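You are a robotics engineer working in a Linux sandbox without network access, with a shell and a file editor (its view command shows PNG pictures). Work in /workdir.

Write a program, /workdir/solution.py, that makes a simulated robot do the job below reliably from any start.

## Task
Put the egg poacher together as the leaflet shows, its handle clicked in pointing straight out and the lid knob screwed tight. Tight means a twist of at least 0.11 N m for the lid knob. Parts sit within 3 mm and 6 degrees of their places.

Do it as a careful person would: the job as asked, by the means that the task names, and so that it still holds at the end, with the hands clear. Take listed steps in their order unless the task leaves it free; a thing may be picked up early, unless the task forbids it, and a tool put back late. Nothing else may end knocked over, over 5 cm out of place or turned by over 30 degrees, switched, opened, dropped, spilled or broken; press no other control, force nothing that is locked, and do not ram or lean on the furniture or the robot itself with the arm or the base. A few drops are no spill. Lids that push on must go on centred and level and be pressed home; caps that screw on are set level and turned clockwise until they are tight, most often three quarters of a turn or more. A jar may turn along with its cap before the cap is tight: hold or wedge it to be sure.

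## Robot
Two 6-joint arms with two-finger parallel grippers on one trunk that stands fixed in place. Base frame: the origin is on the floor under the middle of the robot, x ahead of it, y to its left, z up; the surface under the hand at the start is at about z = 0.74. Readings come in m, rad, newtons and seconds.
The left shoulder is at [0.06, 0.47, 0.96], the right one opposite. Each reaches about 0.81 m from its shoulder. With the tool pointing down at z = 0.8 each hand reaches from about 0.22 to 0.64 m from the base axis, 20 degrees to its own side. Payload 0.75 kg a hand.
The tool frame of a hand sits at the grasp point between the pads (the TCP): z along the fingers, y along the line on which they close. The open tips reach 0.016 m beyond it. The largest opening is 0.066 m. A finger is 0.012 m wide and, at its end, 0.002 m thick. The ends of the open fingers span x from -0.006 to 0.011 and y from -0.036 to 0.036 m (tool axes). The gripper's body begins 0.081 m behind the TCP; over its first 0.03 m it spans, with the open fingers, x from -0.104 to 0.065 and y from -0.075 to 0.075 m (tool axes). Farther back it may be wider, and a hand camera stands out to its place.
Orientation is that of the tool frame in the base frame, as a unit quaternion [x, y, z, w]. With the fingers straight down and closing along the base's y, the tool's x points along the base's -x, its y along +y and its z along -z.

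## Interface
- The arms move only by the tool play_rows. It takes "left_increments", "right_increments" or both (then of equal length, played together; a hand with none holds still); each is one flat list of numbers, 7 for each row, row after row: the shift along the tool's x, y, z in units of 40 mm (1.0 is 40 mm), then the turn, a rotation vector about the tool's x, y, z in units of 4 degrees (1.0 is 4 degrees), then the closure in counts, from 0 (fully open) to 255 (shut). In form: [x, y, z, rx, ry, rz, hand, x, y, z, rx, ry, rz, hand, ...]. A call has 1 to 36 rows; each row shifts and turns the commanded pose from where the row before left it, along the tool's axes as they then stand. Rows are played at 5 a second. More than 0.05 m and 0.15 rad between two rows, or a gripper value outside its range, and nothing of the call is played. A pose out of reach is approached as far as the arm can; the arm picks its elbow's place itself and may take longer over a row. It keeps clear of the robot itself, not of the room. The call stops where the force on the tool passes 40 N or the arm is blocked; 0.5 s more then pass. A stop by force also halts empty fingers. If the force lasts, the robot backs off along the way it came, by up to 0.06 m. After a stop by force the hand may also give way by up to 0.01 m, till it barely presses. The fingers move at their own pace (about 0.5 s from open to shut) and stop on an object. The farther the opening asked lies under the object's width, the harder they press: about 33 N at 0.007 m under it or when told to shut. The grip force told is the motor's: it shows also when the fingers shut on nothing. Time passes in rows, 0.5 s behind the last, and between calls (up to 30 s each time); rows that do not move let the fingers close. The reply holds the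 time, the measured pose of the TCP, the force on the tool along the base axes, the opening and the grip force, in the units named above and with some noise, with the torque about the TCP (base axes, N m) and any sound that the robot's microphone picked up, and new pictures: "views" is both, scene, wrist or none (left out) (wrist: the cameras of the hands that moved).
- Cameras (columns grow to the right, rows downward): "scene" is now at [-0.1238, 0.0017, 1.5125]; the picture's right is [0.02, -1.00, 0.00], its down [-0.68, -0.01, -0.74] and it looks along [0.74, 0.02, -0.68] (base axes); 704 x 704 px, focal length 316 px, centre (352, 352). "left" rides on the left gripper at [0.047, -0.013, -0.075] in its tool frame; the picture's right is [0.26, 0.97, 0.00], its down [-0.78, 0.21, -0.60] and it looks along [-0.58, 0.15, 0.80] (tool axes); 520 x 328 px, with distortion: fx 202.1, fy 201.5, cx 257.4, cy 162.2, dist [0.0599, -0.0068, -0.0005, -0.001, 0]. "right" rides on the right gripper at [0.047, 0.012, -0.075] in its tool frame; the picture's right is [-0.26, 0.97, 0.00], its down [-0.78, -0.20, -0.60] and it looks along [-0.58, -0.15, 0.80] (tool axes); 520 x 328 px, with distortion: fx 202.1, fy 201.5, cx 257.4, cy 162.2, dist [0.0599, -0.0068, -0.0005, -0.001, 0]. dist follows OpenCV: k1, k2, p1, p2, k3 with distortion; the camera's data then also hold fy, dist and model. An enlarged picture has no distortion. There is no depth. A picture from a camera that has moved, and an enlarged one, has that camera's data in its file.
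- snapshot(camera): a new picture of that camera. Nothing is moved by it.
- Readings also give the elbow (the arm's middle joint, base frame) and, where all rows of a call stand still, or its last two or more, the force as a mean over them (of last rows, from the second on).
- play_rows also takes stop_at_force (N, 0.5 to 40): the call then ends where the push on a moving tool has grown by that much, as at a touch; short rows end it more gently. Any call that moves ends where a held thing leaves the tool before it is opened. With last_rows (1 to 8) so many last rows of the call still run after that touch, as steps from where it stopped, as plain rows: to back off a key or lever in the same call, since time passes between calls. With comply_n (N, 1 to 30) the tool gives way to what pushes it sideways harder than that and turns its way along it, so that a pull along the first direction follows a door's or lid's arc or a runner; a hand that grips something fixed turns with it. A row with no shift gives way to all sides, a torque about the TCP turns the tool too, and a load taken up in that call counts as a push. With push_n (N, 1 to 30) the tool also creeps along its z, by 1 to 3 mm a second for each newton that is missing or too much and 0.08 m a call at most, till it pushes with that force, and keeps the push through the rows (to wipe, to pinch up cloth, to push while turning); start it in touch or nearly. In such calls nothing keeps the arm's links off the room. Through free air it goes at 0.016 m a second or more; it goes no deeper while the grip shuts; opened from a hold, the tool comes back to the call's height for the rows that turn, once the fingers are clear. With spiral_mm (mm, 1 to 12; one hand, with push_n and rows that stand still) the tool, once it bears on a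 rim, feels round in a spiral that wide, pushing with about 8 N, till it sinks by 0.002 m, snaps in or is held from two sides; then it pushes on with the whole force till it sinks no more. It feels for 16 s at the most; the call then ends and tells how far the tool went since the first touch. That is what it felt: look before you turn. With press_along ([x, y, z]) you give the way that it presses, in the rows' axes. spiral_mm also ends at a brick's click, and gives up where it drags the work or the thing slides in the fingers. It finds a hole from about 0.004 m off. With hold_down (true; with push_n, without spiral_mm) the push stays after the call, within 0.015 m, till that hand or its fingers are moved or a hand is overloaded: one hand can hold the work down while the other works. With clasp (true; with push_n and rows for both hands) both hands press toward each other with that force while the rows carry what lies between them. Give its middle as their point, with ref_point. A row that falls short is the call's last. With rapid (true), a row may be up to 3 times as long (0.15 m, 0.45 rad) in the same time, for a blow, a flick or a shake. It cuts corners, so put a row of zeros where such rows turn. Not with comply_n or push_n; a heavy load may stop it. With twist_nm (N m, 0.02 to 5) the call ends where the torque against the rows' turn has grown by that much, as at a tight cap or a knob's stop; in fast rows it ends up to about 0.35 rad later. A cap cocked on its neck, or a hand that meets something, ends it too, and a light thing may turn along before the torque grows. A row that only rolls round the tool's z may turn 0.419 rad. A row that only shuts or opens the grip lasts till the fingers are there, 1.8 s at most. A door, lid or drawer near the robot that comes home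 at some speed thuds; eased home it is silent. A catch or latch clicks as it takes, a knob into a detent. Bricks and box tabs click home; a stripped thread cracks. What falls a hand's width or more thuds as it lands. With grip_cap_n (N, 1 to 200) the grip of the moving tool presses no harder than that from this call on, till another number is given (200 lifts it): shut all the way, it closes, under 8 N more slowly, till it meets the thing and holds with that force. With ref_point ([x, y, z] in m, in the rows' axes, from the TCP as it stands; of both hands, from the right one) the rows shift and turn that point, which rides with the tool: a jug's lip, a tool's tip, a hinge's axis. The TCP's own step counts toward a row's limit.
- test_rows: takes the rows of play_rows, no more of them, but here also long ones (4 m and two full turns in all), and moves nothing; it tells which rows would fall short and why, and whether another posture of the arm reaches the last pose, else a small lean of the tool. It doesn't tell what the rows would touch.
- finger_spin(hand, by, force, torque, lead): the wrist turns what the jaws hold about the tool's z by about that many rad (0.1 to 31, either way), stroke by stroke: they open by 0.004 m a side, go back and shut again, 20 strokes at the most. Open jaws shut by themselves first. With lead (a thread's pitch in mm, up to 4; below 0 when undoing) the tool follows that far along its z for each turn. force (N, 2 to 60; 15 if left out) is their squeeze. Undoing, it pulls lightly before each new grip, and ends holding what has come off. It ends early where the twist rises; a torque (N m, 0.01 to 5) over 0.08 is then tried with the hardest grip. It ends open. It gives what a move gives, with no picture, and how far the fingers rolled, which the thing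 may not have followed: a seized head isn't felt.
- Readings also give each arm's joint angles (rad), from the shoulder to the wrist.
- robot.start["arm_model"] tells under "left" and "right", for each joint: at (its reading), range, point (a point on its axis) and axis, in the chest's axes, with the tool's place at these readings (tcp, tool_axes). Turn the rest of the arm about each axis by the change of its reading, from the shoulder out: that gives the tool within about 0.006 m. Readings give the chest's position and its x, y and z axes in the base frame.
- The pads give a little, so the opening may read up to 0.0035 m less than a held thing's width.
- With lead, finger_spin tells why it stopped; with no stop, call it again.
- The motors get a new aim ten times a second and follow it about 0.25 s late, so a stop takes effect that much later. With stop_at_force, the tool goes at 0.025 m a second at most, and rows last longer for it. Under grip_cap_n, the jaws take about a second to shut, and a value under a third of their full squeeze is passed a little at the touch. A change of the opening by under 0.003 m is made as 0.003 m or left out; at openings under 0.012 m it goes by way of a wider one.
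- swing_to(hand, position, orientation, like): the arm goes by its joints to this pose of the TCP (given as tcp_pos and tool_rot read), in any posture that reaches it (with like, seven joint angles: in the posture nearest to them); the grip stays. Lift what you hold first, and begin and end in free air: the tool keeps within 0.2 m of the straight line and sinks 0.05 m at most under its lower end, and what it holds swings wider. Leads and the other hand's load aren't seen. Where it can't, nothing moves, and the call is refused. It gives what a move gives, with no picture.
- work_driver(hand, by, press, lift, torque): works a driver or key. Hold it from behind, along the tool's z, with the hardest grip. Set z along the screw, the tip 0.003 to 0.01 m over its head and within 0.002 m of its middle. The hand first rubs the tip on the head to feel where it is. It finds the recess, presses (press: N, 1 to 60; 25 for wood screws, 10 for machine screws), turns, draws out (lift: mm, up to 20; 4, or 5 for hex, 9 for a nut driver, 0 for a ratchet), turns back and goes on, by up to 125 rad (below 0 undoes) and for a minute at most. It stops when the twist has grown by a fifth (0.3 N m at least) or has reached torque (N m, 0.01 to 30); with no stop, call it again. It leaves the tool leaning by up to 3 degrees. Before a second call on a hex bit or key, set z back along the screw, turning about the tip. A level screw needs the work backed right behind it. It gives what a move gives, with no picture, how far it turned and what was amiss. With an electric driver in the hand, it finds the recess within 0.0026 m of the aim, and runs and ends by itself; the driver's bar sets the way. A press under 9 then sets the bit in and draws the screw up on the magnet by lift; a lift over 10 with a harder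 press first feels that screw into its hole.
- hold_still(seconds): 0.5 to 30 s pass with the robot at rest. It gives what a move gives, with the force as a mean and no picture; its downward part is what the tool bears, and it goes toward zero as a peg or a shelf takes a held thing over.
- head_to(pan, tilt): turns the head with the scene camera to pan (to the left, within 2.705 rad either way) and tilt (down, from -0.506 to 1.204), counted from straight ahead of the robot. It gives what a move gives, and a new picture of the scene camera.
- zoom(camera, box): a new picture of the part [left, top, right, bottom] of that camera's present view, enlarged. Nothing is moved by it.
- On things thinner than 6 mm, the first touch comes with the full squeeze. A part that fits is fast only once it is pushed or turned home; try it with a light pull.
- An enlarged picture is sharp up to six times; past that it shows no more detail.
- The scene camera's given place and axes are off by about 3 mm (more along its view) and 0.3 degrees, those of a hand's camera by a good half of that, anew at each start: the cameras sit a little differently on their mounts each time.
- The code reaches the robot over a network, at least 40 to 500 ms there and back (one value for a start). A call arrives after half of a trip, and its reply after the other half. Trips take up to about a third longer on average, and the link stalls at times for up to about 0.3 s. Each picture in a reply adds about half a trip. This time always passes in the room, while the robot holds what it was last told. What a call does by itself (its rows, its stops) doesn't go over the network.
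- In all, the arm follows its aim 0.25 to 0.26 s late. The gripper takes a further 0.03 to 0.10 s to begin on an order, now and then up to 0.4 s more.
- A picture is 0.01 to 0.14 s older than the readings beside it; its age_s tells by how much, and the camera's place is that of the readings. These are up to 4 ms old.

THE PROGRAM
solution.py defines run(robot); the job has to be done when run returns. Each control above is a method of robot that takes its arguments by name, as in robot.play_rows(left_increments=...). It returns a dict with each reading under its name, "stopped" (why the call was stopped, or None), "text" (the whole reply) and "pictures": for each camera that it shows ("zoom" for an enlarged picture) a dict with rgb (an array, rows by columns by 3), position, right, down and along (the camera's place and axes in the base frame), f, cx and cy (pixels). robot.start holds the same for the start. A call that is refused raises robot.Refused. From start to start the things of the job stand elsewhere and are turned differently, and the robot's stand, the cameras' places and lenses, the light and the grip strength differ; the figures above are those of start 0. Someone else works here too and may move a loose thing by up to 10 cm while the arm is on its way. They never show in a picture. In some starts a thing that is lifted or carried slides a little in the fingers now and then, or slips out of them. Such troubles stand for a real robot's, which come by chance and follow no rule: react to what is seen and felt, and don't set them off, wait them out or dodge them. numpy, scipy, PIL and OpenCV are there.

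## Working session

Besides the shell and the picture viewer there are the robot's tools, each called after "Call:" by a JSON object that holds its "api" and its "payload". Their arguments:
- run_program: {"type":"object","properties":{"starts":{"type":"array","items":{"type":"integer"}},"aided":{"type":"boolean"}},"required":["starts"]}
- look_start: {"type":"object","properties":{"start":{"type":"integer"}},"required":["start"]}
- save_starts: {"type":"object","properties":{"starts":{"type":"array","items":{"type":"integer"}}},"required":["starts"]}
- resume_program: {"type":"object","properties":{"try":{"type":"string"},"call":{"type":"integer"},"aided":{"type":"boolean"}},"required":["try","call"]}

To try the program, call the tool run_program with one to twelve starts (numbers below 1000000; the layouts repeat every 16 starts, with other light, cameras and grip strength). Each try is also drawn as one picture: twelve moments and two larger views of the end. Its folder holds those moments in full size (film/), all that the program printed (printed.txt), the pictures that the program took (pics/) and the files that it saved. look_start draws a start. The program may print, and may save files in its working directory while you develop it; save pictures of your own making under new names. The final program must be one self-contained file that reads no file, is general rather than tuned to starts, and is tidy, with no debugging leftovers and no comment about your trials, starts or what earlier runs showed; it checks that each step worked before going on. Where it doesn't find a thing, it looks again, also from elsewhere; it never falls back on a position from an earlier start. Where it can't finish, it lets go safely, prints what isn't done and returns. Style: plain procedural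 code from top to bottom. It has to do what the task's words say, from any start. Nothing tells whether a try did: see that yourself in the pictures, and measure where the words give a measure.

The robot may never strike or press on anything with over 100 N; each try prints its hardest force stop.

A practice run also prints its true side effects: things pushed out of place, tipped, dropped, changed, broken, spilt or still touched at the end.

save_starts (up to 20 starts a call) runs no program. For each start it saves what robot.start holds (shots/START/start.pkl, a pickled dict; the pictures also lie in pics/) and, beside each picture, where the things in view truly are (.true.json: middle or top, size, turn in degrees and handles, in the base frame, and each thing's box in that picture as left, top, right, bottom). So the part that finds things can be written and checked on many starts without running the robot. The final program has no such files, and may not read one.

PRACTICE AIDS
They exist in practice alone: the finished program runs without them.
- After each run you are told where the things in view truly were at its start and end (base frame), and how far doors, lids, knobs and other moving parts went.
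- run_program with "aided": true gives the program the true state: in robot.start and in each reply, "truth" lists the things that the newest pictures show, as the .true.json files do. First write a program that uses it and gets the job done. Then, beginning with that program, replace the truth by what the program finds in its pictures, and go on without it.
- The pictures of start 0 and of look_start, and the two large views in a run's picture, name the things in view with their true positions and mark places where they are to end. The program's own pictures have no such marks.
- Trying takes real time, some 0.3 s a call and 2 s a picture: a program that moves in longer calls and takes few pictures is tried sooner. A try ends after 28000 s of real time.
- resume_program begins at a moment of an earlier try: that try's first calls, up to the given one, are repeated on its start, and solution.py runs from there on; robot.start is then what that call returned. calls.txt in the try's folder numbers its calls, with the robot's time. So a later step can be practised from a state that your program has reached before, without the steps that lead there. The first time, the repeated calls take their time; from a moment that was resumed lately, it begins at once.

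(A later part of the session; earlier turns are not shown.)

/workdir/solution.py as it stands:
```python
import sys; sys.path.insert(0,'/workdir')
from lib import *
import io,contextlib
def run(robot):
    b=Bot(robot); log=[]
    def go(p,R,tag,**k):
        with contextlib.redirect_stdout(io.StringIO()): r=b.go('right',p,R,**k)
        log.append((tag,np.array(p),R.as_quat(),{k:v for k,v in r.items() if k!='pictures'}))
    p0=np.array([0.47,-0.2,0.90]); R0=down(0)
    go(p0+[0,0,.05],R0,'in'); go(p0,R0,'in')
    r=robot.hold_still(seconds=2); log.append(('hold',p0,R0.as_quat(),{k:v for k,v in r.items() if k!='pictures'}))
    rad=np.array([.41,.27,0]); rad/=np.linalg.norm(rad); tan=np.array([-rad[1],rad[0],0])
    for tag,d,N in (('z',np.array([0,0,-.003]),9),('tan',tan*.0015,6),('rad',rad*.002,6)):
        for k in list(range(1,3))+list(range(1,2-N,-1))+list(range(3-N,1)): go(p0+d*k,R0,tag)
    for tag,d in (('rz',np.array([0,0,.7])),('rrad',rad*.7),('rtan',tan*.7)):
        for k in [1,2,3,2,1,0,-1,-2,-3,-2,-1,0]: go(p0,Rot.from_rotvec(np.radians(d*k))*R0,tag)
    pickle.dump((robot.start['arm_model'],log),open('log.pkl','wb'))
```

```bash
cd /workdir && ls -la . src runs && cat build.py && wc -l src/*.py
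```

```text
.:
total 200
drwxr-xr-x  8 agent agent  4096 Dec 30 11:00 .
drwxr-xr-x 22 root  root   4096 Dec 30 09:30 ..
drwxr-xr-x  2 agent agent  4096 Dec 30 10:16 __pycache__
-rw-r--r--  1 agent agent   340 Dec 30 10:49 build.py
-rw-r--r--  1 agent agent  1256 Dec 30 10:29 corr.pkl
-rw-r--r--  1 agent agent  3382 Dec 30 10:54 dv.py
-rw-r--r--  1 agent agent  2092 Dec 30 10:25 g1.py
-rw-r--r--  1 agent agent  2292 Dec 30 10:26 g2.py
-rw-r--r--  1 agent agent  1497 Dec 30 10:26 g3.py
-rw-r--r--  1 agent agent  2132 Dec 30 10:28 g4.py
-rw-r--r--  1 agent agent  1766 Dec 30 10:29 g5.py
-rw-r--r--  1 agent agent  1726 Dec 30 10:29 g6.py
-rw-r--r--  1 agent agent   965 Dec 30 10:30 g7.py
-rw-r--r--  1 agent agent  1346 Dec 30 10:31 g8.py
-rw-r--r--  1 agent agent  1597 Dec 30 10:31 g9.py
-rw-r--r--  1 agent agent  4349 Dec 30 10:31 geo.py
-rw-r--r--  1 agent agent  2969 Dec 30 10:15 lib.py
-rw-r--r--  1 agent agent 45411 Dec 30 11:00 main.py
-rw-r--r--  1 agent agent   806 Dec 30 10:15 mont.py
-rw-r--r--  1 agent agent   782 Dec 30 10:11 ov.py
drwxr-xr-x  2 agent agent  4096 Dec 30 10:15 pics
drwxr-xr-x 17 agent agent  4096 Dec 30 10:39 runs
drwxr-xr-x 18 agent agent  4096 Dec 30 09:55 shots
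-rw-r--r--  1 agent agent  1046 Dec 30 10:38 solution.py
drwxr-xr-x  2 agent agent  4096 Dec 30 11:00 src
drwxr-xr-x  3 agent agent  4096 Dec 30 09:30 start0
-rw-r--r--  1 agent agent   299 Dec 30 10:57 t1.py
-rw-r--r--  1 agent agent  1078 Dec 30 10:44 t2.py
-rw-r--r--  1 agent agent  1904 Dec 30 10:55 t3.py
-rw-r--r--  1 agent agent  1940 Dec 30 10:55 t4.py
-rw-r--r--  1 agent agent  1765 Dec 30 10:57 t5.py
-rw-r--r--  1 agent agent  2095 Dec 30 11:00 t6.py
-rw-r--r--  1 agent agent   766 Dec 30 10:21 vis.py
-rw-r--r--  1 agent agent 14965 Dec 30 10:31 vision.py

runs:
total 68
drwxr-xr-x 17 agent agent 4096 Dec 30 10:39 .
drwxr-xr-x  8 agent agent 4096 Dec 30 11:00 ..
drwxr-xr-x  4 agent agent 4096 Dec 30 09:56 002_start0
drwxr-xr-x  4 agent agent 4096 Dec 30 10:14 003_start0
drwxr-xr-x  4 agent agent 4096 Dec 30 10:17 004_start0
drwxr-xr-x  4 agent agent 4096 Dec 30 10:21 005_start0
drwxr-xr-x  4 agent agent 4096 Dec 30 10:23 006_start0
drwxr-xr-x  4 agent agent 4096 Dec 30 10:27 007_start0
drwxr-xr-x  4 agent agent 4096 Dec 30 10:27 007_start10
drwxr-xr-x  4 agent agent 4096 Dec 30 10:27 007_start11
drwxr-xr-x  4 agent agent 4096 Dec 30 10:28 007_start2
drwxr-xr-x  4 agent agent 4096 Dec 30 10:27 007_start4
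drwxr-xr-x  4 agent agent 4096 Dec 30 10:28 007_start5
drwxr-xr-x  4 agent agent 4096 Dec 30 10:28 007_start6
drwxr-xr-x  4 agent agent 4096 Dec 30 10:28 007_start9
drwxr-xr-x  4 agent agent 4096 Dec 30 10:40 008_start0
drwxr-xr-x  4 agent agent 4096 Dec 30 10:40 008_start5

src:
total 64
drwxr-xr-x 2 agent agent  4096 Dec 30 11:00 .
drwxr-xr-x 8 agent agent  4096 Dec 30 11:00 ..
-rw-r--r-- 1 agent agent  2231 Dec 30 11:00 a_poses.py
-rw-r--r-- 1 agent agent  8098 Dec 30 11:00 b_shapes.py
-rw-r--r-- 1 agent agent  8401 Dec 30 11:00 c_pictures.py
-rw-r--r-- 1 agent agent  6973 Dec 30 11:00 d_survey.py
-rw-r--r-- 1 agent agent 11102 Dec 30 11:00 e_arms.py
-rw-r--r-- 1 agent agent  8606 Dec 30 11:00 f_plans.py
import glob,sys
src=''.join(open(f).read() for f in sorted(glob.glob('/workdir/src/[a-y]_*.py')))
open('/workdir/main.py','w').write(src)
if len(sys.argv)>1:
    open('/workdir/solution.py','w').write(src+('' if sys.argv[1]=='final' else '\n\n'+open('/workdir/dev_tail.py').read()+(open(sys.argv[1]).read() if sys.argv[1]!='dev' else '')))
   76 src/a_poses.py
  118 src/b_shapes.py
  162 src/c_pictures.py
  141 src/d_survey.py
  244 src/e_arms.py
  151 src/f_plans.py
  892 total
```

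```bash
cd /workdir && cat src/a_poses.py src/b_shapes.py
```

```text
"""Puts the egg poacher together: handle, insert, four cups, lid and knob, in the leaflet's order.

The parts are found by fitting their edges to the cameras' pictures. The pan is drawn to where the right hand can work
on it from above, and the left hand passes over what lies out of the right hand's reach. Before each step the table
is looked over anew, so that whatever has been moved, has slipped or has not gone home is taken up again.
"""
from types import SimpleNamespace

import cv2
import numpy as np
from scipy.spatial import cKDTree
from scipy.spatial.transform import Rotation

MM = 0.001
UP = np.array([0.0, 0.0, 1.0])
TABLE = 0.74
BOARD_TOP = TABLE + 12 * MM
SHOULDER = {"left": np.array([0.06, 0.47, 0.96]), "right": np.array([0.06, -0.47, 0.96])}


# ---------------------------------------------------------------- poses

def unit(v):
    return v / np.maximum(np.linalg.norm(v, axis=-1, keepdims=True), 1e-12)


def frame(position=(0, 0, 0), rotvec=(0, 0, 0)):
    T = np.eye(4)
    T[:3, :3] = Rotation.from_rotvec(rotvec).as_matrix()
    T[:3, 3] = position
    return T


def spin(degrees, axis=UP):
    return frame(rotvec=np.radians(degrees) * np.asarray(axis))


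def heading(degrees):
    return np.array([np.cos(np.radians(degrees)), np.sin(np.radians(degrees)), 0.0])


def carry(T, points):
    return np.asarray(points, float) @ T[:3, :3].T + T[:3, 3]


def moved(T, shift=(0, 0, 0), turn=(0, 0, 0)):
    """T shifted, and turned about its own origin, both in the outer axes."""
    out = frame(T[:3, 3] + shift, turn)
    out[:3, :3] = out[:3, :3] @ T[:3, :3]
    return out


def gap(A, B):
    """The shift and the turn, in one vector, that move A to B."""
    return np.r_[B[:3, 3] - A[:3, 3], Rotation.from_matrix(B[:3, :3] @ A[:3, :3].T).as_rotvec()]


def within(outer, T):
    """T as seen from the frame outer."""
    return np.linalg.solve(outer, T)


def yaw_of(T):
    return np.degrees(np.arctan2(T[..., 1, 0] - T[..., 0, 1], T[..., 0, 0] + T[..., 1, 1]))


def tilt_of(T):
    return np.degrees(np.arccos(np.clip(T[..., 2, 2], -1, 1)))


def levelled(T):
    return frame(T[:3, 3]) @ spin(yaw_of(T))


def wrap(degrees, period=360):
    return (degrees + period / 2) % period - period / 2


# ---------------------------------------------------------------- shapes

def chain(corners, pitch):
    """Points along a chain of straight edges, each with its tangent."""
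    out = []
    for a, b in zip(np.array(corners[:-1], float), np.array(corners[1:], float)):
        n = int(np.clip(1.5 * np.linalg.norm(b - a) / pitch, 2, 40))
        out += [np.r_[a + (b - a) * (k + 1) / (n + 1), unit(b - a)] for k in range(n)]
    return np.array(out)


def shape(rings=(), walls=(), loops=(), rounded=(), rounding=3.0, profile=(), bores=(), boxes=(), posts=(), pitch=3.0,
          period=0):
    """A part's edges, in mm: rings (x, y, z, r), outlines of cones (r0, z0, r1, z1) round its axis, chains of
    sharp edges, and chains of rounded ones, which show as the outline only.
    The turned profile, less its bores (x, y, r), and the boxes hide edges.
    The posts (x, y, top, r) are the room it takes up. It looks the same after a turn by period degrees (0: any)."""
    sharp, round_edges = [chain(loop, pitch) for loop in loops], [chain(loop, pitch) for loop in rounded]
    for x, y, z, r in rings:
        a = np.linspace(0, 2 * np.pi, int(np.clip(2 * np.pi * r / pitch, 24, 120)), endpoint=False)
        sharp.append(np.c_[x + r * np.cos(a), y + r * np.sin(a), 0 * a + z, -np.sin(a), np.cos(a), 0 * a])
    cones = [(r0 + (r1 - r0) * t, z0 + (z1 - z0) * t, r1 - r0, z1 - z0)
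             for r0, z0, r1, z1 in walls for t in np.linspace(0.15, 0.85, 5)]
    solid = np.zeros((400, 480), np.uint8)
    if len(profile):
        cv2.fillPoly(solid, [np.round(np.array(profile) * 4 + [0, 160]).astype(np.int32)], 1)
        solid = cv2.erode(solid, np.ones((5, 5), np.uint8))
    points = np.vstack(sharp + round_edges)[:, :3] * MM
    return SimpleNamespace(sharp=np.vstack(sharp) * MM, rods=np.vstack(round_edges + [np.zeros((0, 6))]) * MM,
                           cones=np.array(cones, float).reshape(-1, 4) * MM, solid=solid, period=period,
                           rounding=rounding * MM,
                           bores=np.array(bores, float).reshape(-1, 3) * MM,
                           boxes=np.array(boxes, float).reshape(-1, 2, 3) * MM, posts=np.array(posts, float) * MM,
                           points=points, middle=(points.min(0) + points.max(0)) / 2,
                           radius=np.ptp(points, axis=0).max() / 2)


def hidden(part, points, eye):
    """Which points (in the part's frame) the part's solid hides from the eye."""
    way = unit(eye - points)
    out = np.zeros(len(points), bool)
    if part.solid.any():
        ray = points[:, None] + way[:, None] * np.r_[1.5:30:1.0, 30:2000 * part.radius + 20:2.0][:, None] * MM
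        r = np.clip(np.hypot(ray[..., 0], ray[..., 1]) * 4000, 0, 479).astype(int)
        z = np.clip(ray[..., 2] * 4000 + 160, 0, 399).astype(int)
        inside = part.solid[z, r] > 0
        for x, y, radius in part.bores:
            inside &= np.hypot(ray[..., 0] - x, ray[..., 1] - y) > radius + 0.5 * MM
        out |= inside.any(1)
    for low, high in part.boxes:
        a, b = (low + 0.4 * MM - points) / (way + 1e-12), (high - 0.4 * MM - points) / (way + 1e-12)
        out |= np.maximum(np.minimum(a, b).max(1), 0) < np.maximum(a, b).min(1)
    return out


def edges_seen(part, eye):
    """Points and tangents of the edges and outlines that show from the eye (all in the part's frame)."""
    r, z, dr, dz = part.cones.T
    cosine = (dz * r + dr * (eye[2] - z)) / (dz * np.hypot(eye[0], eye[1]) + 1e-12)
    ok = np.abs(cosine) < 0.98
    r, z, dr, dz = (np.tile(v[ok], 2) for v in (r, z, dr, dz))
    a = np.arctan2(eye[1], eye[0]) + np.r_[np.arccos(cosine[ok]), -np.arccos(cosine[ok])]
    rods = np.vstack([part.rods, part.rods * [1, 1, 1, -1, -1, -1]])
    aside = unit(np.cross(rods[:, 3:], eye - rods[:, :3]))
    outermost = (aside @ part.rods[:, :3].T).max(1, initial=-1) < (aside * rods[:, :3]).sum(1) + 0.4 * part.rounding
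    edges = np.vstack([part.sharp, (rods + np.c_[part.rounding * aside, 0 * aside])[outermost],
                       np.c_[r * np.cos(a), r * np.sin(a), z, dr * np.cos(a), dr * np.sin(a), dz]])
    points, tangents = edges[:, :3], unit(edges[:, 3:])
    show = ~hidden(part, points, eye)
    return points[show], tangents[show]


# Each part's frame has its origin at the middle of its underside (the handle's: of its peg's) and z up.
# x points to the pan's lug, along the handle, to a cup's tab and between two holes of the insert.
# The board's origin is the middle of its top, and its posts are the handle's rests.
HOLES = [52 * heading(a)[:2] for a in (45, 135, 225, 315)]
HANDLE_PLAN = [(-7.7, -7.7), (33, -7.8), (135, -10.7), (143.6, -2.2), (143.6, 2.2), (135, 10.7), (33, 7.8), (-7.7, 7.7),
               (-7.7, -7.7)]
BOARD = shape(loops=[[(-160, -430, 0), (160, -430, 0), (160, 430, 0), (-160, 430, 0), (-160, -430, 0)],
                     [(-160, -430, -12), (-160, 430, -12)]],
              posts=[(x, y, 20, 12) for x in (-138, -125, -112) for y in (-233, -317)])
PAN = shape(rings=[(0, 0, 58, 101.5), (0, 0, 58, 98.5), (0, 0, 42.5, 92.3), (0, 0, 3, 86), (0, 0, 40.5, 101.5),
                   (117.3, 0, 35, 7.2)],
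            loops=[[(101, -11.7, z), (128, -11.7, z), (128, 11.7, z), (101, 11.7, z)] for z in (34.7, 21.3)],
            profile=[(0, 0), (88, 0), (96, 11), (96, 38), (101.5, 40.5), (101.5, 58), (98.5, 58), (98.5, 42.5),
                     (92.3, 42.5), (92.3, 10), (86, 3), (0, 3)],
            boxes=[[(100, -12, 21), (128, 12, 35)]], posts=[(0, 0, 58, 102), (116, 0, 35, 16)], period=360)
HANDLE = shape(rings=[(18, 0, 32, 5.8)] * 3 + [(0, 0, 0.2, 6)], walls=[(6, 1, 6, 12)],
               rounded=[[(x, y, z) for x, y in HANDLE_PLAN] for z in (15.4, 27.5)]
               + [[(x, y, 15.4), (x, y, 27.5)] for x, y in HANDLE_PLAN[:-1] if x != 33],
               profile=[(0, 0), (6, 0), (6, 12), (0, 12)], boxes=[[(-9.8, -9.8, 12.6), (138, 9.8, 30.2)]],
               posts=[(x, 0, 32, 15) for x in range(0, 140, 19)], pitch=2.5, period=360)
INSERT = shape(rings=[(x, y, z, r) for x, y, r in [(0, 0, 97)] + [(*h, 28.5) for h in HOLES] for z in (0, 3)]
               + [(0, 0, 28.5, 8.5), (0, 0, 11, 8.7)], walls=[(9, 11, 9, 28)],
               profile=[(0, 0), (97, 0), (97, 3), (4, 3), (4, 11), (9, 11), (9, 29), (0, 29)],
               bores=[(*h, 28.5) for h in HOLES], posts=[(0, 0, 3, 97), (0, 0, 29, 9)], pitch=4.5, period=90)
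CUP = shape(rings=[(0, 0, 27, 31.5), (0, 0, 27, 25.7), (0, 0, 2, 20), (0, 0, 10, 24.8)],
            loops=[[(r, -8, 27), (r, -8, 43.7), (r, 8, 43.7), (r, 8, 27)] for r in (27.2, 30.4)],
            profile=[(0, 0), (18, 0), (24.8, 10), (27, 25), (31.5, 25), (31.5, 27), (0, 27)],
            boxes=[[(27.2, -8, 27), (30.4, 8, 44)]], posts=[(0, 0, 27, 32), (26, 0, 44, 8)], period=360)
LID = shape(rings=[(0, 0, 7, 102.5), (0, 0, 12.5, 94)] + [(0, 0, 53.7, 13.5), (0, 0, 38.5, 13.8)] * 2,
            walls=[(13.8, 39, 13.8, 53), (3, 54, 3, 65)] * 2,
            profile=[(0, 38), (13.8, 38), (13.8, 54), (3, 54), (3, 66), (0, 66)],
            posts=[(0, 0, 16, 103), (0, 0, 30, 80), (0, 0, 38, 50), (0, 0, 66, 14)])
KNOB = shape(rings=[(0, 0, 0.3, 13), (0, 0, 27.8, 19.2)], walls=[(20.9, 13, 20.9, 27), (13, 0, 13, 7)],
             rounded=[[(*20 * heading(a)[:2], z) for a in range(0, 361, 30)] for z in (13.8, 25.8)], rounding=1,
             profile=[(0, 0), (13, 0), (13, 8), (20, 13), (20, 26), (18.5, 27.8), (0, 27.8)],
             posts=[(0, 0, 28, 22)], period=30)
CUPS = ("cup 1", "cup 2", "cup 3", "cup 4")
PARTS = {"pan": PAN, "handle": HANDLE, "insert": INSERT, **dict.fromkeys(CUPS, CUP), "lid": LID, "knob": KNOB}

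# The fingers, in the tool's frame: the outline of the open tips, and the hull of one finger from its pad outward.
FINGERTIPS = shape(loops=[[(15, 47 * s, -14), (9.2, 33.4 * s, 16), (-1.2, 33.4 * s, 16), (-6.7, 33.4 * s, -14)]
                          for s in (1, -1)], pitch=1.5)
FINGER_HULL = [(-1.5, 0, 16), (9.5, 0, 16), (9.5, 1, 16), (-17, 0, -70), (17, 0, -45), (21, 25, -40), (-17, 25, -40),
               (21, 27, -48), (17, 27, -70), (-17, 27, -70)]
```

```bash
cd /workdir && cat src/c_pictures.py src/d_survey.py
```

```text
# ---------------------------------------------------------------- pictures

def project(pic, points):
    d = np.asarray(points, float) - pic["position"]
    depth = np.maximum(d @ pic["along"], 0.004)
    x, y = d @ pic["right"] / depth, d @ pic["down"] / depth
    if "dist" in pic:
        k1, k2, p1, p2 = pic["dist"][:4]
        r2 = np.minimum(x * x + y * y, 4.0)
        k = 1 + k1 * r2 + k2 * r2 * r2
        x, y = x * k + 2 * p1 * x * y + p2 * (r2 + 2 * x * x), y * k + p1 * (r2 + 2 * y * y) + 2 * p2 * x * y
    return np.stack([pic["cx"] + pic["f"] * x, pic["cy"] + pic.get("fy", pic["f"]) * y], -1)


def sample(image, pixels):
    flat = pixels.reshape(-1, pixels.shape[-2], 2).astype(np.float32)
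    out = cv2.remap(image, flat, None, cv2.INTER_LINEAR, borderMode=cv2.BORDER_REPLICATE)
    return out.reshape(pixels.shape[:-1] + image.shape[2:])


def prepare(pic):
    """A copy of a picture with what the edge search needs; "free" marks the pixels that may be used."""
    image = 16 * np.sqrt(pic["rgb"].astype(np.float32) + 4)
    soft = cv2.GaussianBlur(image, (0, 0), 1.2)
    gx, gy = cv2.Sobel(soft, -1, 1, 0, scale=1 / 8), cv2.Sobel(soft, -1, 0, 1, scale=1 / 8)
    return {**pic, **{key: np.array(pic[key], float) for key in ("position", "right", "down", "along")},
            "image": cv2.GaussianBlur(image, (0, 0), 0.7),
            "tensor": np.dstack([(gx * gx).sum(2), (gx * gy).sum(2), (gy * gy).sum(2)]),
            "free": np.pad(np.ones(np.subtract(image.shape[:2], 6), np.uint8), 3)}


def usable(pic, pixels):
    rows, columns = pic["free"].shape
    return pic["free"][np.clip(pixels[..., 1], 0, rows - 1).astype(int),
                       np.clip(pixels[..., 0], 0, columns - 1).astype(int)] > 0


def blot(pic, mask, points):
    """Clears the pixels of a mask that the hull of some points takes up in a picture."""
    points = points[(points - pic["position"]) @ pic["along"] > 0.008]
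    if len(points):
        hull = cv2.convexHull(project(pic, points).astype(np.int32))
        cv2.fillPoly(mask, [hull], 0)
        cv2.polylines(mask, [hull], True, 0, 7)


def outline(pic, part, T, covers=()):
    """A part's edge points that should show in a picture: in its own frame, as pixels, and their normals."""
    points, tangents = edges_seen(part, carry(np.linalg.inv(T), pic["position"]))
    world = carry(T, points)
    show = (world - pic["position"]) @ pic["along"] > 0.02
    for other, pose in covers:
        back = np.linalg.inv(pose)
        show &= ~hidden(other, carry(back, world), carry(back, pic["position"]))
    pixels = project(pic, world)
    along = unit(project(pic, carry(T, points + 1e-4 * tangents)) - pixels)
    return points[show], pixels[show], along[show][:, ::-1] * [1, -1]


def edge_strength(pic, pixels, normals):
    """From 0 to 1: how clearly edges with these normals run through each set of pixels."""
    xx, xy, yy = np.moveaxis(sample(pic["tensor"], pixels), -1, 0)
    across = xx * normals[..., 0] ** 2 + 2 * xy * normals[..., 0] * normals[..., 1] + yy * normals[..., 1] ** 2
    g = np.maximum(np.sqrt(np.maximum(across, 0)) - 1.5 * np.sqrt(np.maximum(xx + yy - across, 0)), 0)
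    show = usable(pic, pixels)
    return (g / (g + 3.0) * show).sum(-1) / (0.5 * show.sum(-1) + 0.5 * show.shape[-1])


def edge_offsets(pic, pixels, normals, reach):
    """For each pixel, the way along its normal to the best edge within reach, and that edge's clearness."""
    steps = np.arange(-reach - 1.0, reach + 1.01, 0.5)
    line = pixels[:, None] + steps[None, :, None] * normals[:, None]
    side = normals[:, None, ::-1] * [1, -1]
    colours = sum(sample(pic["image"], line + s * side) for s in (-1.2, 0, 1.2)) / 3
    g = np.linalg.norm(colours[:, 2:] - colours[:, :-2], axis=2)
    a, b, c = g[:, :-2], g[:, 1:-1], g[:, 2:]
    at = steps[2:-2]
    clear = b / (b + 5.0) * ((b >= a) & (b > c)) * usable(pic, line[:, 2:-2])
    best = (np.arange(len(g)), np.argmax(clear * np.exp(-(at / reach) ** 2), axis=1))
    fine = 0.25 * (a[best] - c[best]) / np.minimum(a[best] - 2 * b[best] + c[best], -1e-6)
    return at[best[1]] + np.clip(fine, -0.25, 0.25), clear[best]


def loose(shift, tilt, turn, rise=None):
    """A spread of so many mm sideways and up, and degrees of tilt and turn."""
    return np.diag(np.r_[np.array([shift, shift, shift if rise is None else rise]) * MM,
                         np.radians([tilt, tilt, turn])] ** 2)


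def refine(pic, part, T, prior, spread, covers=(), reaches=(6, 4, 3, 2, 2)):
    """Pulls a part's pose onto the picture's edges, held loosely to the prior pose by the 6 x 6 spread.
    The fit holds the pose, its spread, and as its score the share of the edges that the picture bears out."""
    hold = np.linalg.inv(spread)
    for reach in reaches:
        points, pixels, normals = outline(pic, part, T, covers)
        show = usable(pic, pixels)
        if show.sum() < 10:
            return SimpleNamespace(pose=T, spread=spread, score=0.0)
        points, pixels, normals = points[show], pixels[show], normals[show]
        offsets, clear = edge_offsets(pic, pixels, normals, reach)
        arms = points @ T[:3, :3].T
        rates = np.stack([((project(pic, T[:3, 3] + arms + d) - pixels) * normals).sum(1)
                          for d in 1e-5 * np.eye(3)], 1) / 1e-5
        J = np.c_[rates, np.cross(arms, rates)]
        pull, step = hold @ gap(T, prior), np.zeros(6)
        for _ in range(4):
            w = 0.5 * clear ** 2 / (1 + ((offsets - J @ step) / (0.3 * reach)) ** 2) ** 2
            firm = J.T @ (J * w[:, None]) + hold
            step = np.linalg.solve(firm, J.T @ (w * offsets) + pull)
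        T = moved(T, step[:3], step[3:])
    borne = np.minimum(clear / 0.6, 1) * np.exp(-0.5 * ((offsets - J @ step) / 0.8) ** 2)
    return SimpleNamespace(pose=T, spread=np.linalg.inv(firm), score=borne.sum() / (len(borne) + 4))


def grid(half_x, half_y, stride):
    """Level shifts in rows and columns, up to so far each way."""
    xs, ys = (np.arange(-round(half / stride), round(half / stride) + 1) * stride for half in (half_x, half_y))
    return np.stack(np.meshgrid(xs, ys, [0.0], indexing="ij"), -1)[:, :, 0]


def peaks(score, size, keep):
    """The rows and columns of the highest few local maxima."""
    score = score.astype(np.float32)
    found = np.argwhere(score >= cv2.dilate(score, np.ones((size, size), np.uint8)))
    return sorted(map(tuple, found), key=lambda k: -score[k])[:keep]


def sweep(pic, part, T, half_x, half_y, covers=(), keep=2):
    """The best few places for a part as it slides level by up to so far from T, with their scores."""
    points, _, normals = outline(pic, part, T, covers)
    if len(points) < 10:
        return []
    pick = slice(None, None, max(1, len(points) // 80))
    world = carry(T, points[pick])
    stride = max(1.8 * np.linalg.norm(world.mean(0) - pic["position"]) / pic["f"], min(half_x / 16, 4 * MM))
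    shifts = grid(half_x, half_y, stride)
    score = np.vstack([edge_strength(pic, project(pic, rows[:, :, None] + world), normals[pick])
                       for rows in np.array_split(shifts, 1 + shifts.size // 12000)])
    return [(score[k], moved(T, shifts[k])) for k in peaks(score, 5, keep)]


def locate(pic, part, guesses, radius, spread, covers=(), keep=5):
    """The best fit of a part that lies within radius of one of the guessed poses."""
    starts = sorted(((score, T) for guess in guesses for score, T in sweep(pic, part, guess, radius, radius, covers)),
                    key=lambda start: -start[0])[:keep]
    fits = [refine(pic, part, T, T, spread, covers) for _, T in starts]
    return max(fits + [SimpleNamespace(pose=guesses[0], spread=spread, score=0.0)], key=lambda fit: fit.score)


def best_turn(pic, part, fit, spread, covers=()):
    """The fit, or a better one with the part turned about its own axis."""
    if not part.period or part is HANDLE:
        return fit
    turned = [fit.pose @ spin(a) for a in np.arange(0, part.period, 2 + part.period / 90)]
    views = [outline(pic, part, T, covers)[1:] for T in turned]
    if min(len(pixels) for pixels, _ in views) < 10:
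        return fit
    score = np.array([edge_strength(pic, *view) for view in views])
    fits = [refine(pic, part, turned[k], turned[k], spread, covers, (4, 3, 2, 2)) for k, _ in peaks(score[:, None], 5, 3)]
    return max(fits + [fit], key=lambda fit: fit.score)


# ---------------------------------------------------------------- looking the table over

WORK_AREA = np.array([0.515, -0.10, BOARD_TOP])
WORK_HALF = (0.28, 0.62)
FAIR, SURE = 0.5, 0.68


def zoom_on(job, points, margin):
    """An enlarged picture from the scene camera round some points, with a margin in its pixels."""
    pixels = project(job.scene, points)
    middle, half = (pixels.min(0) + pixels.max(0)) / 2, np.ptp(pixels, axis=0).max() / 2 + margin
    box = [float(v) for v in np.r_[middle - half, middle + half]]
    return prepare(job.robot.zoom(camera="scene", box=box)["pictures"]["zoom"])


def close_up(job, name, T):
    """The scene camera's sharpest picture of a part at a pose."""
    return zoom_on(job, carry(T, [PARTS[name].middle]), 58 * job.scene["f"] / 316)


def find_board(pic):
    """The board's pose, by the step in brightness round its edge."""
    light = np.log(pic["image"][..., 1])
    rim = BOARD.points[BOARD.points[:, 2] == 0]
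    inward = -np.sign(rim) * (np.abs(rim) > np.array([159, 429, 1]) * MM) * 6 * MM
    shifts = grid(0.16, 0.25, 4 * MM)
    inner, outer = (sample(light, project(pic, WORK_AREA + shifts[:, :, None] + rim + s * inward)) for s in (1, -1))
    T = frame(WORK_AREA + shifts[peaks(np.clip(inner - outer, -0.05, 0.05).mean(2), 5, 1)[0]])
    return refine(pic, BOARD, T, T, loose(10, 0.05, 2, 0.2))


def inside_board(job, points):
    """How far points lie inside the board's edge (below zero: outside)."""
    return (np.array([160, 430]) * MM - np.abs(carry(np.linalg.inv(job.board), points)[..., :2])).min(-1)


def surface_under(job, points):
    return np.where(inside_board(job, points) > 0, BOARD_TOP, TABLE)


def resting(part, turned, spot, level):
    """The pose of a part, turned so, whose middle is over a spot and whose lowest point is at a level."""
    middle = carry(turned, part.middle)
    lowest = min(carry(turned, np.vstack([part.points, [0, 0, 0]]))[:, 2])
    return moved(turned, [spot[0] - middle[0], spot[1] - middle[1], level - lowest])


def ways_to_lie(part, tumbled):
    """The ways in which a part may be turned when it stands or leans on the board's edge, or when it has tumbled."""
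    if part is HANDLE:
        return [spin(a) @ spin(roll, [1, 0, 0]) for a in range(0, 360, 6)
                for roll in ((90, 180, 270) if tumbled else (0,))]
    if part is CUP:
        tilts = (65, 100, 170) if tumbled else (0, 25)
    elif part is KNOB:
        tilts = (25, 90, 180) if tumbled else (0, 59)
    else:
        tilts = (0,) if part is PAN else (15,) if tumbled else (0, 6.5)
    return [spin(tilt, heading(a)) for tilt in tilts for a in range(0, 360 if tilt % 180 else 1, 30 if tilt > 9 else 45)]


def colour_map(job, pic, part):
    """From 0 to 1: how much each pixel has a cup's yellow, or else the black of the handle and the knob."""
    rgb = cv2.GaussianBlur(pic["rgb"].astype(np.float32), (0, 0), 1) + 2
    wood = np.median(sample(rgb, project(pic, carry(job.board, grid(0.15, 0.42, 0.02)))), axis=(0, 1))
    red, green, blue = np.moveaxis(rgb / wood, -1, 0)
    if part is CUP:
        return np.clip((0.85 - blue / green) / 0.2, 0, 1)
    return np.maximum(np.clip((0.36 - red) / 0.1, 0, 1),
                      np.clip((0.75 - red) / 0.15, 0, 1) * np.clip((blue / red - 1.1) / 0.15, 0, 1))


def has_its_colour(job, pic, part, T):
    if part.radius > 90 * MM:
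        return True
    inner = carry(T, 0.7 * part.points + 0.3 * part.middle)
    return sample(colour_map(job, pic, part).astype(np.float32), project(pic, inner)).mean() > 0.45


def likely_spots(job, pic, name):
    """Where the overview suggests a part's middle to be, the likeliest first and other parts' places last."""
    part, free = PARTS[name], pic["free"].copy()
    for other, T in job.places.items():
        if other != name and (part is not CUP or PARTS[other] is CUP):
            blot(pic, free, carry(T, np.vstack([PARTS[other].points, PARTS[other].points * [1, 1, 0]])))
    if name in ("pan", "insert", "lid"):
        found = [start for y in (-2, 0, 2) for start in sweep({**pic, "free": free}, part, frame(
            WORK_AREA + [0, y * WORK_HALF[1] / 3, 0]), WORK_HALF[0], WORK_HALF[1] / 3)]
        return [T[:3, 3] for _, T in sorted(found, key=lambda start: -start[0])[:3]]
    spots = WORK_AREA + grid(*WORK_HALF, 4 * MM) + 15 * MM * UP
    colour = colour_map(job, pic, part) * (free if part is CUP else 0.25 + 0.75 * free)
    plan = sample(colour.astype(np.float32), project(pic, spots))
    score = cv2.GaussianBlur(plan, (0, 0), part.radius / (7 * MM), borderType=cv2.BORDER_CONSTANT)
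    if part is KNOB:
        score -= cv2.GaussianBlur(plan, (0, 0), 9, borderType=cv2.BORDER_CONSTANT)
    return [spots[k] for k in peaks(score, 11, 3) if score[k] > 0.05]


def covers_of(job, name):
    return [(PARTS[other], T) for other, T in job.places.items() if other != name
            and np.linalg.norm(T[:3, 3] - job.places.get(name, T)[:3, 3]) < 0.3]


def examine(job, overview, name, spot):
    """The best fit of a part whose middle is about over a spot, however it lies there."""
    part, covers = PARTS[name], covers_of(job, name)
    big = part.radius > 50 * MM
    pic, best = close_up(job, name, frame(spot - part.middle * [1, 1, 0])), None
    for tumbled in (False, True):
        level = float(surface_under(job, spot)) + (7 * MM if part is HANDLE and not tumbled else 0)
        guesses = [resting(part, turned, spot, level) for turned in ways_to_lie(part, tumbled)]
        spread = loose(10, 0.05 if part is PAN else 4 if big else 8, 10, 4)
        if big:
            rough = best_turn(overview, part, locate(overview, part, guesses, 25 * MM, spread), spread)
            guesses = [moved(rough.pose, rise * MM * unit(rough.pose[:3, 3] - pic["position"])) for rise in (-8, 0, 8)]
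        fit = locate(pic, part, guesses, (5 if big else 15) * MM, spread, covers, 3 if big else 10)
        fit = best_turn(pic, part, fit, spread, covers)
        best = fit if best is None or fit.score > best.score + 0.05 else best
        if best.score > SURE:
            break
    return best


def find(job, overview, name):
    """Looks for a part on the table and notes its place. Tells whether it was found."""
    job.places.pop(name, None)
    taken = [carry(T, PARTS[other].middle) for other, T in job.places.items()]
    score, place = FAIR, None
    for spot in likely_spots(job, overview, name):
        fit = examine(job, overview, name, spot)
        middle = carry(fit.pose, PARTS[name].middle)
        twin = name in CUPS and any(np.linalg.norm(middle - point) < 20 * MM for point in taken)
        if fit.score > score and not twin and has_its_colour(job, overview, PARTS[name], fit.pose):
            score, place = fit.score, fit.pose
        if score > SURE:
            break
    if place is not None:
        job.places[name] = levelled(place) if tilt_of(place) < 1 + 0.2 / PARTS[name].radius else place
    return place is not None
```

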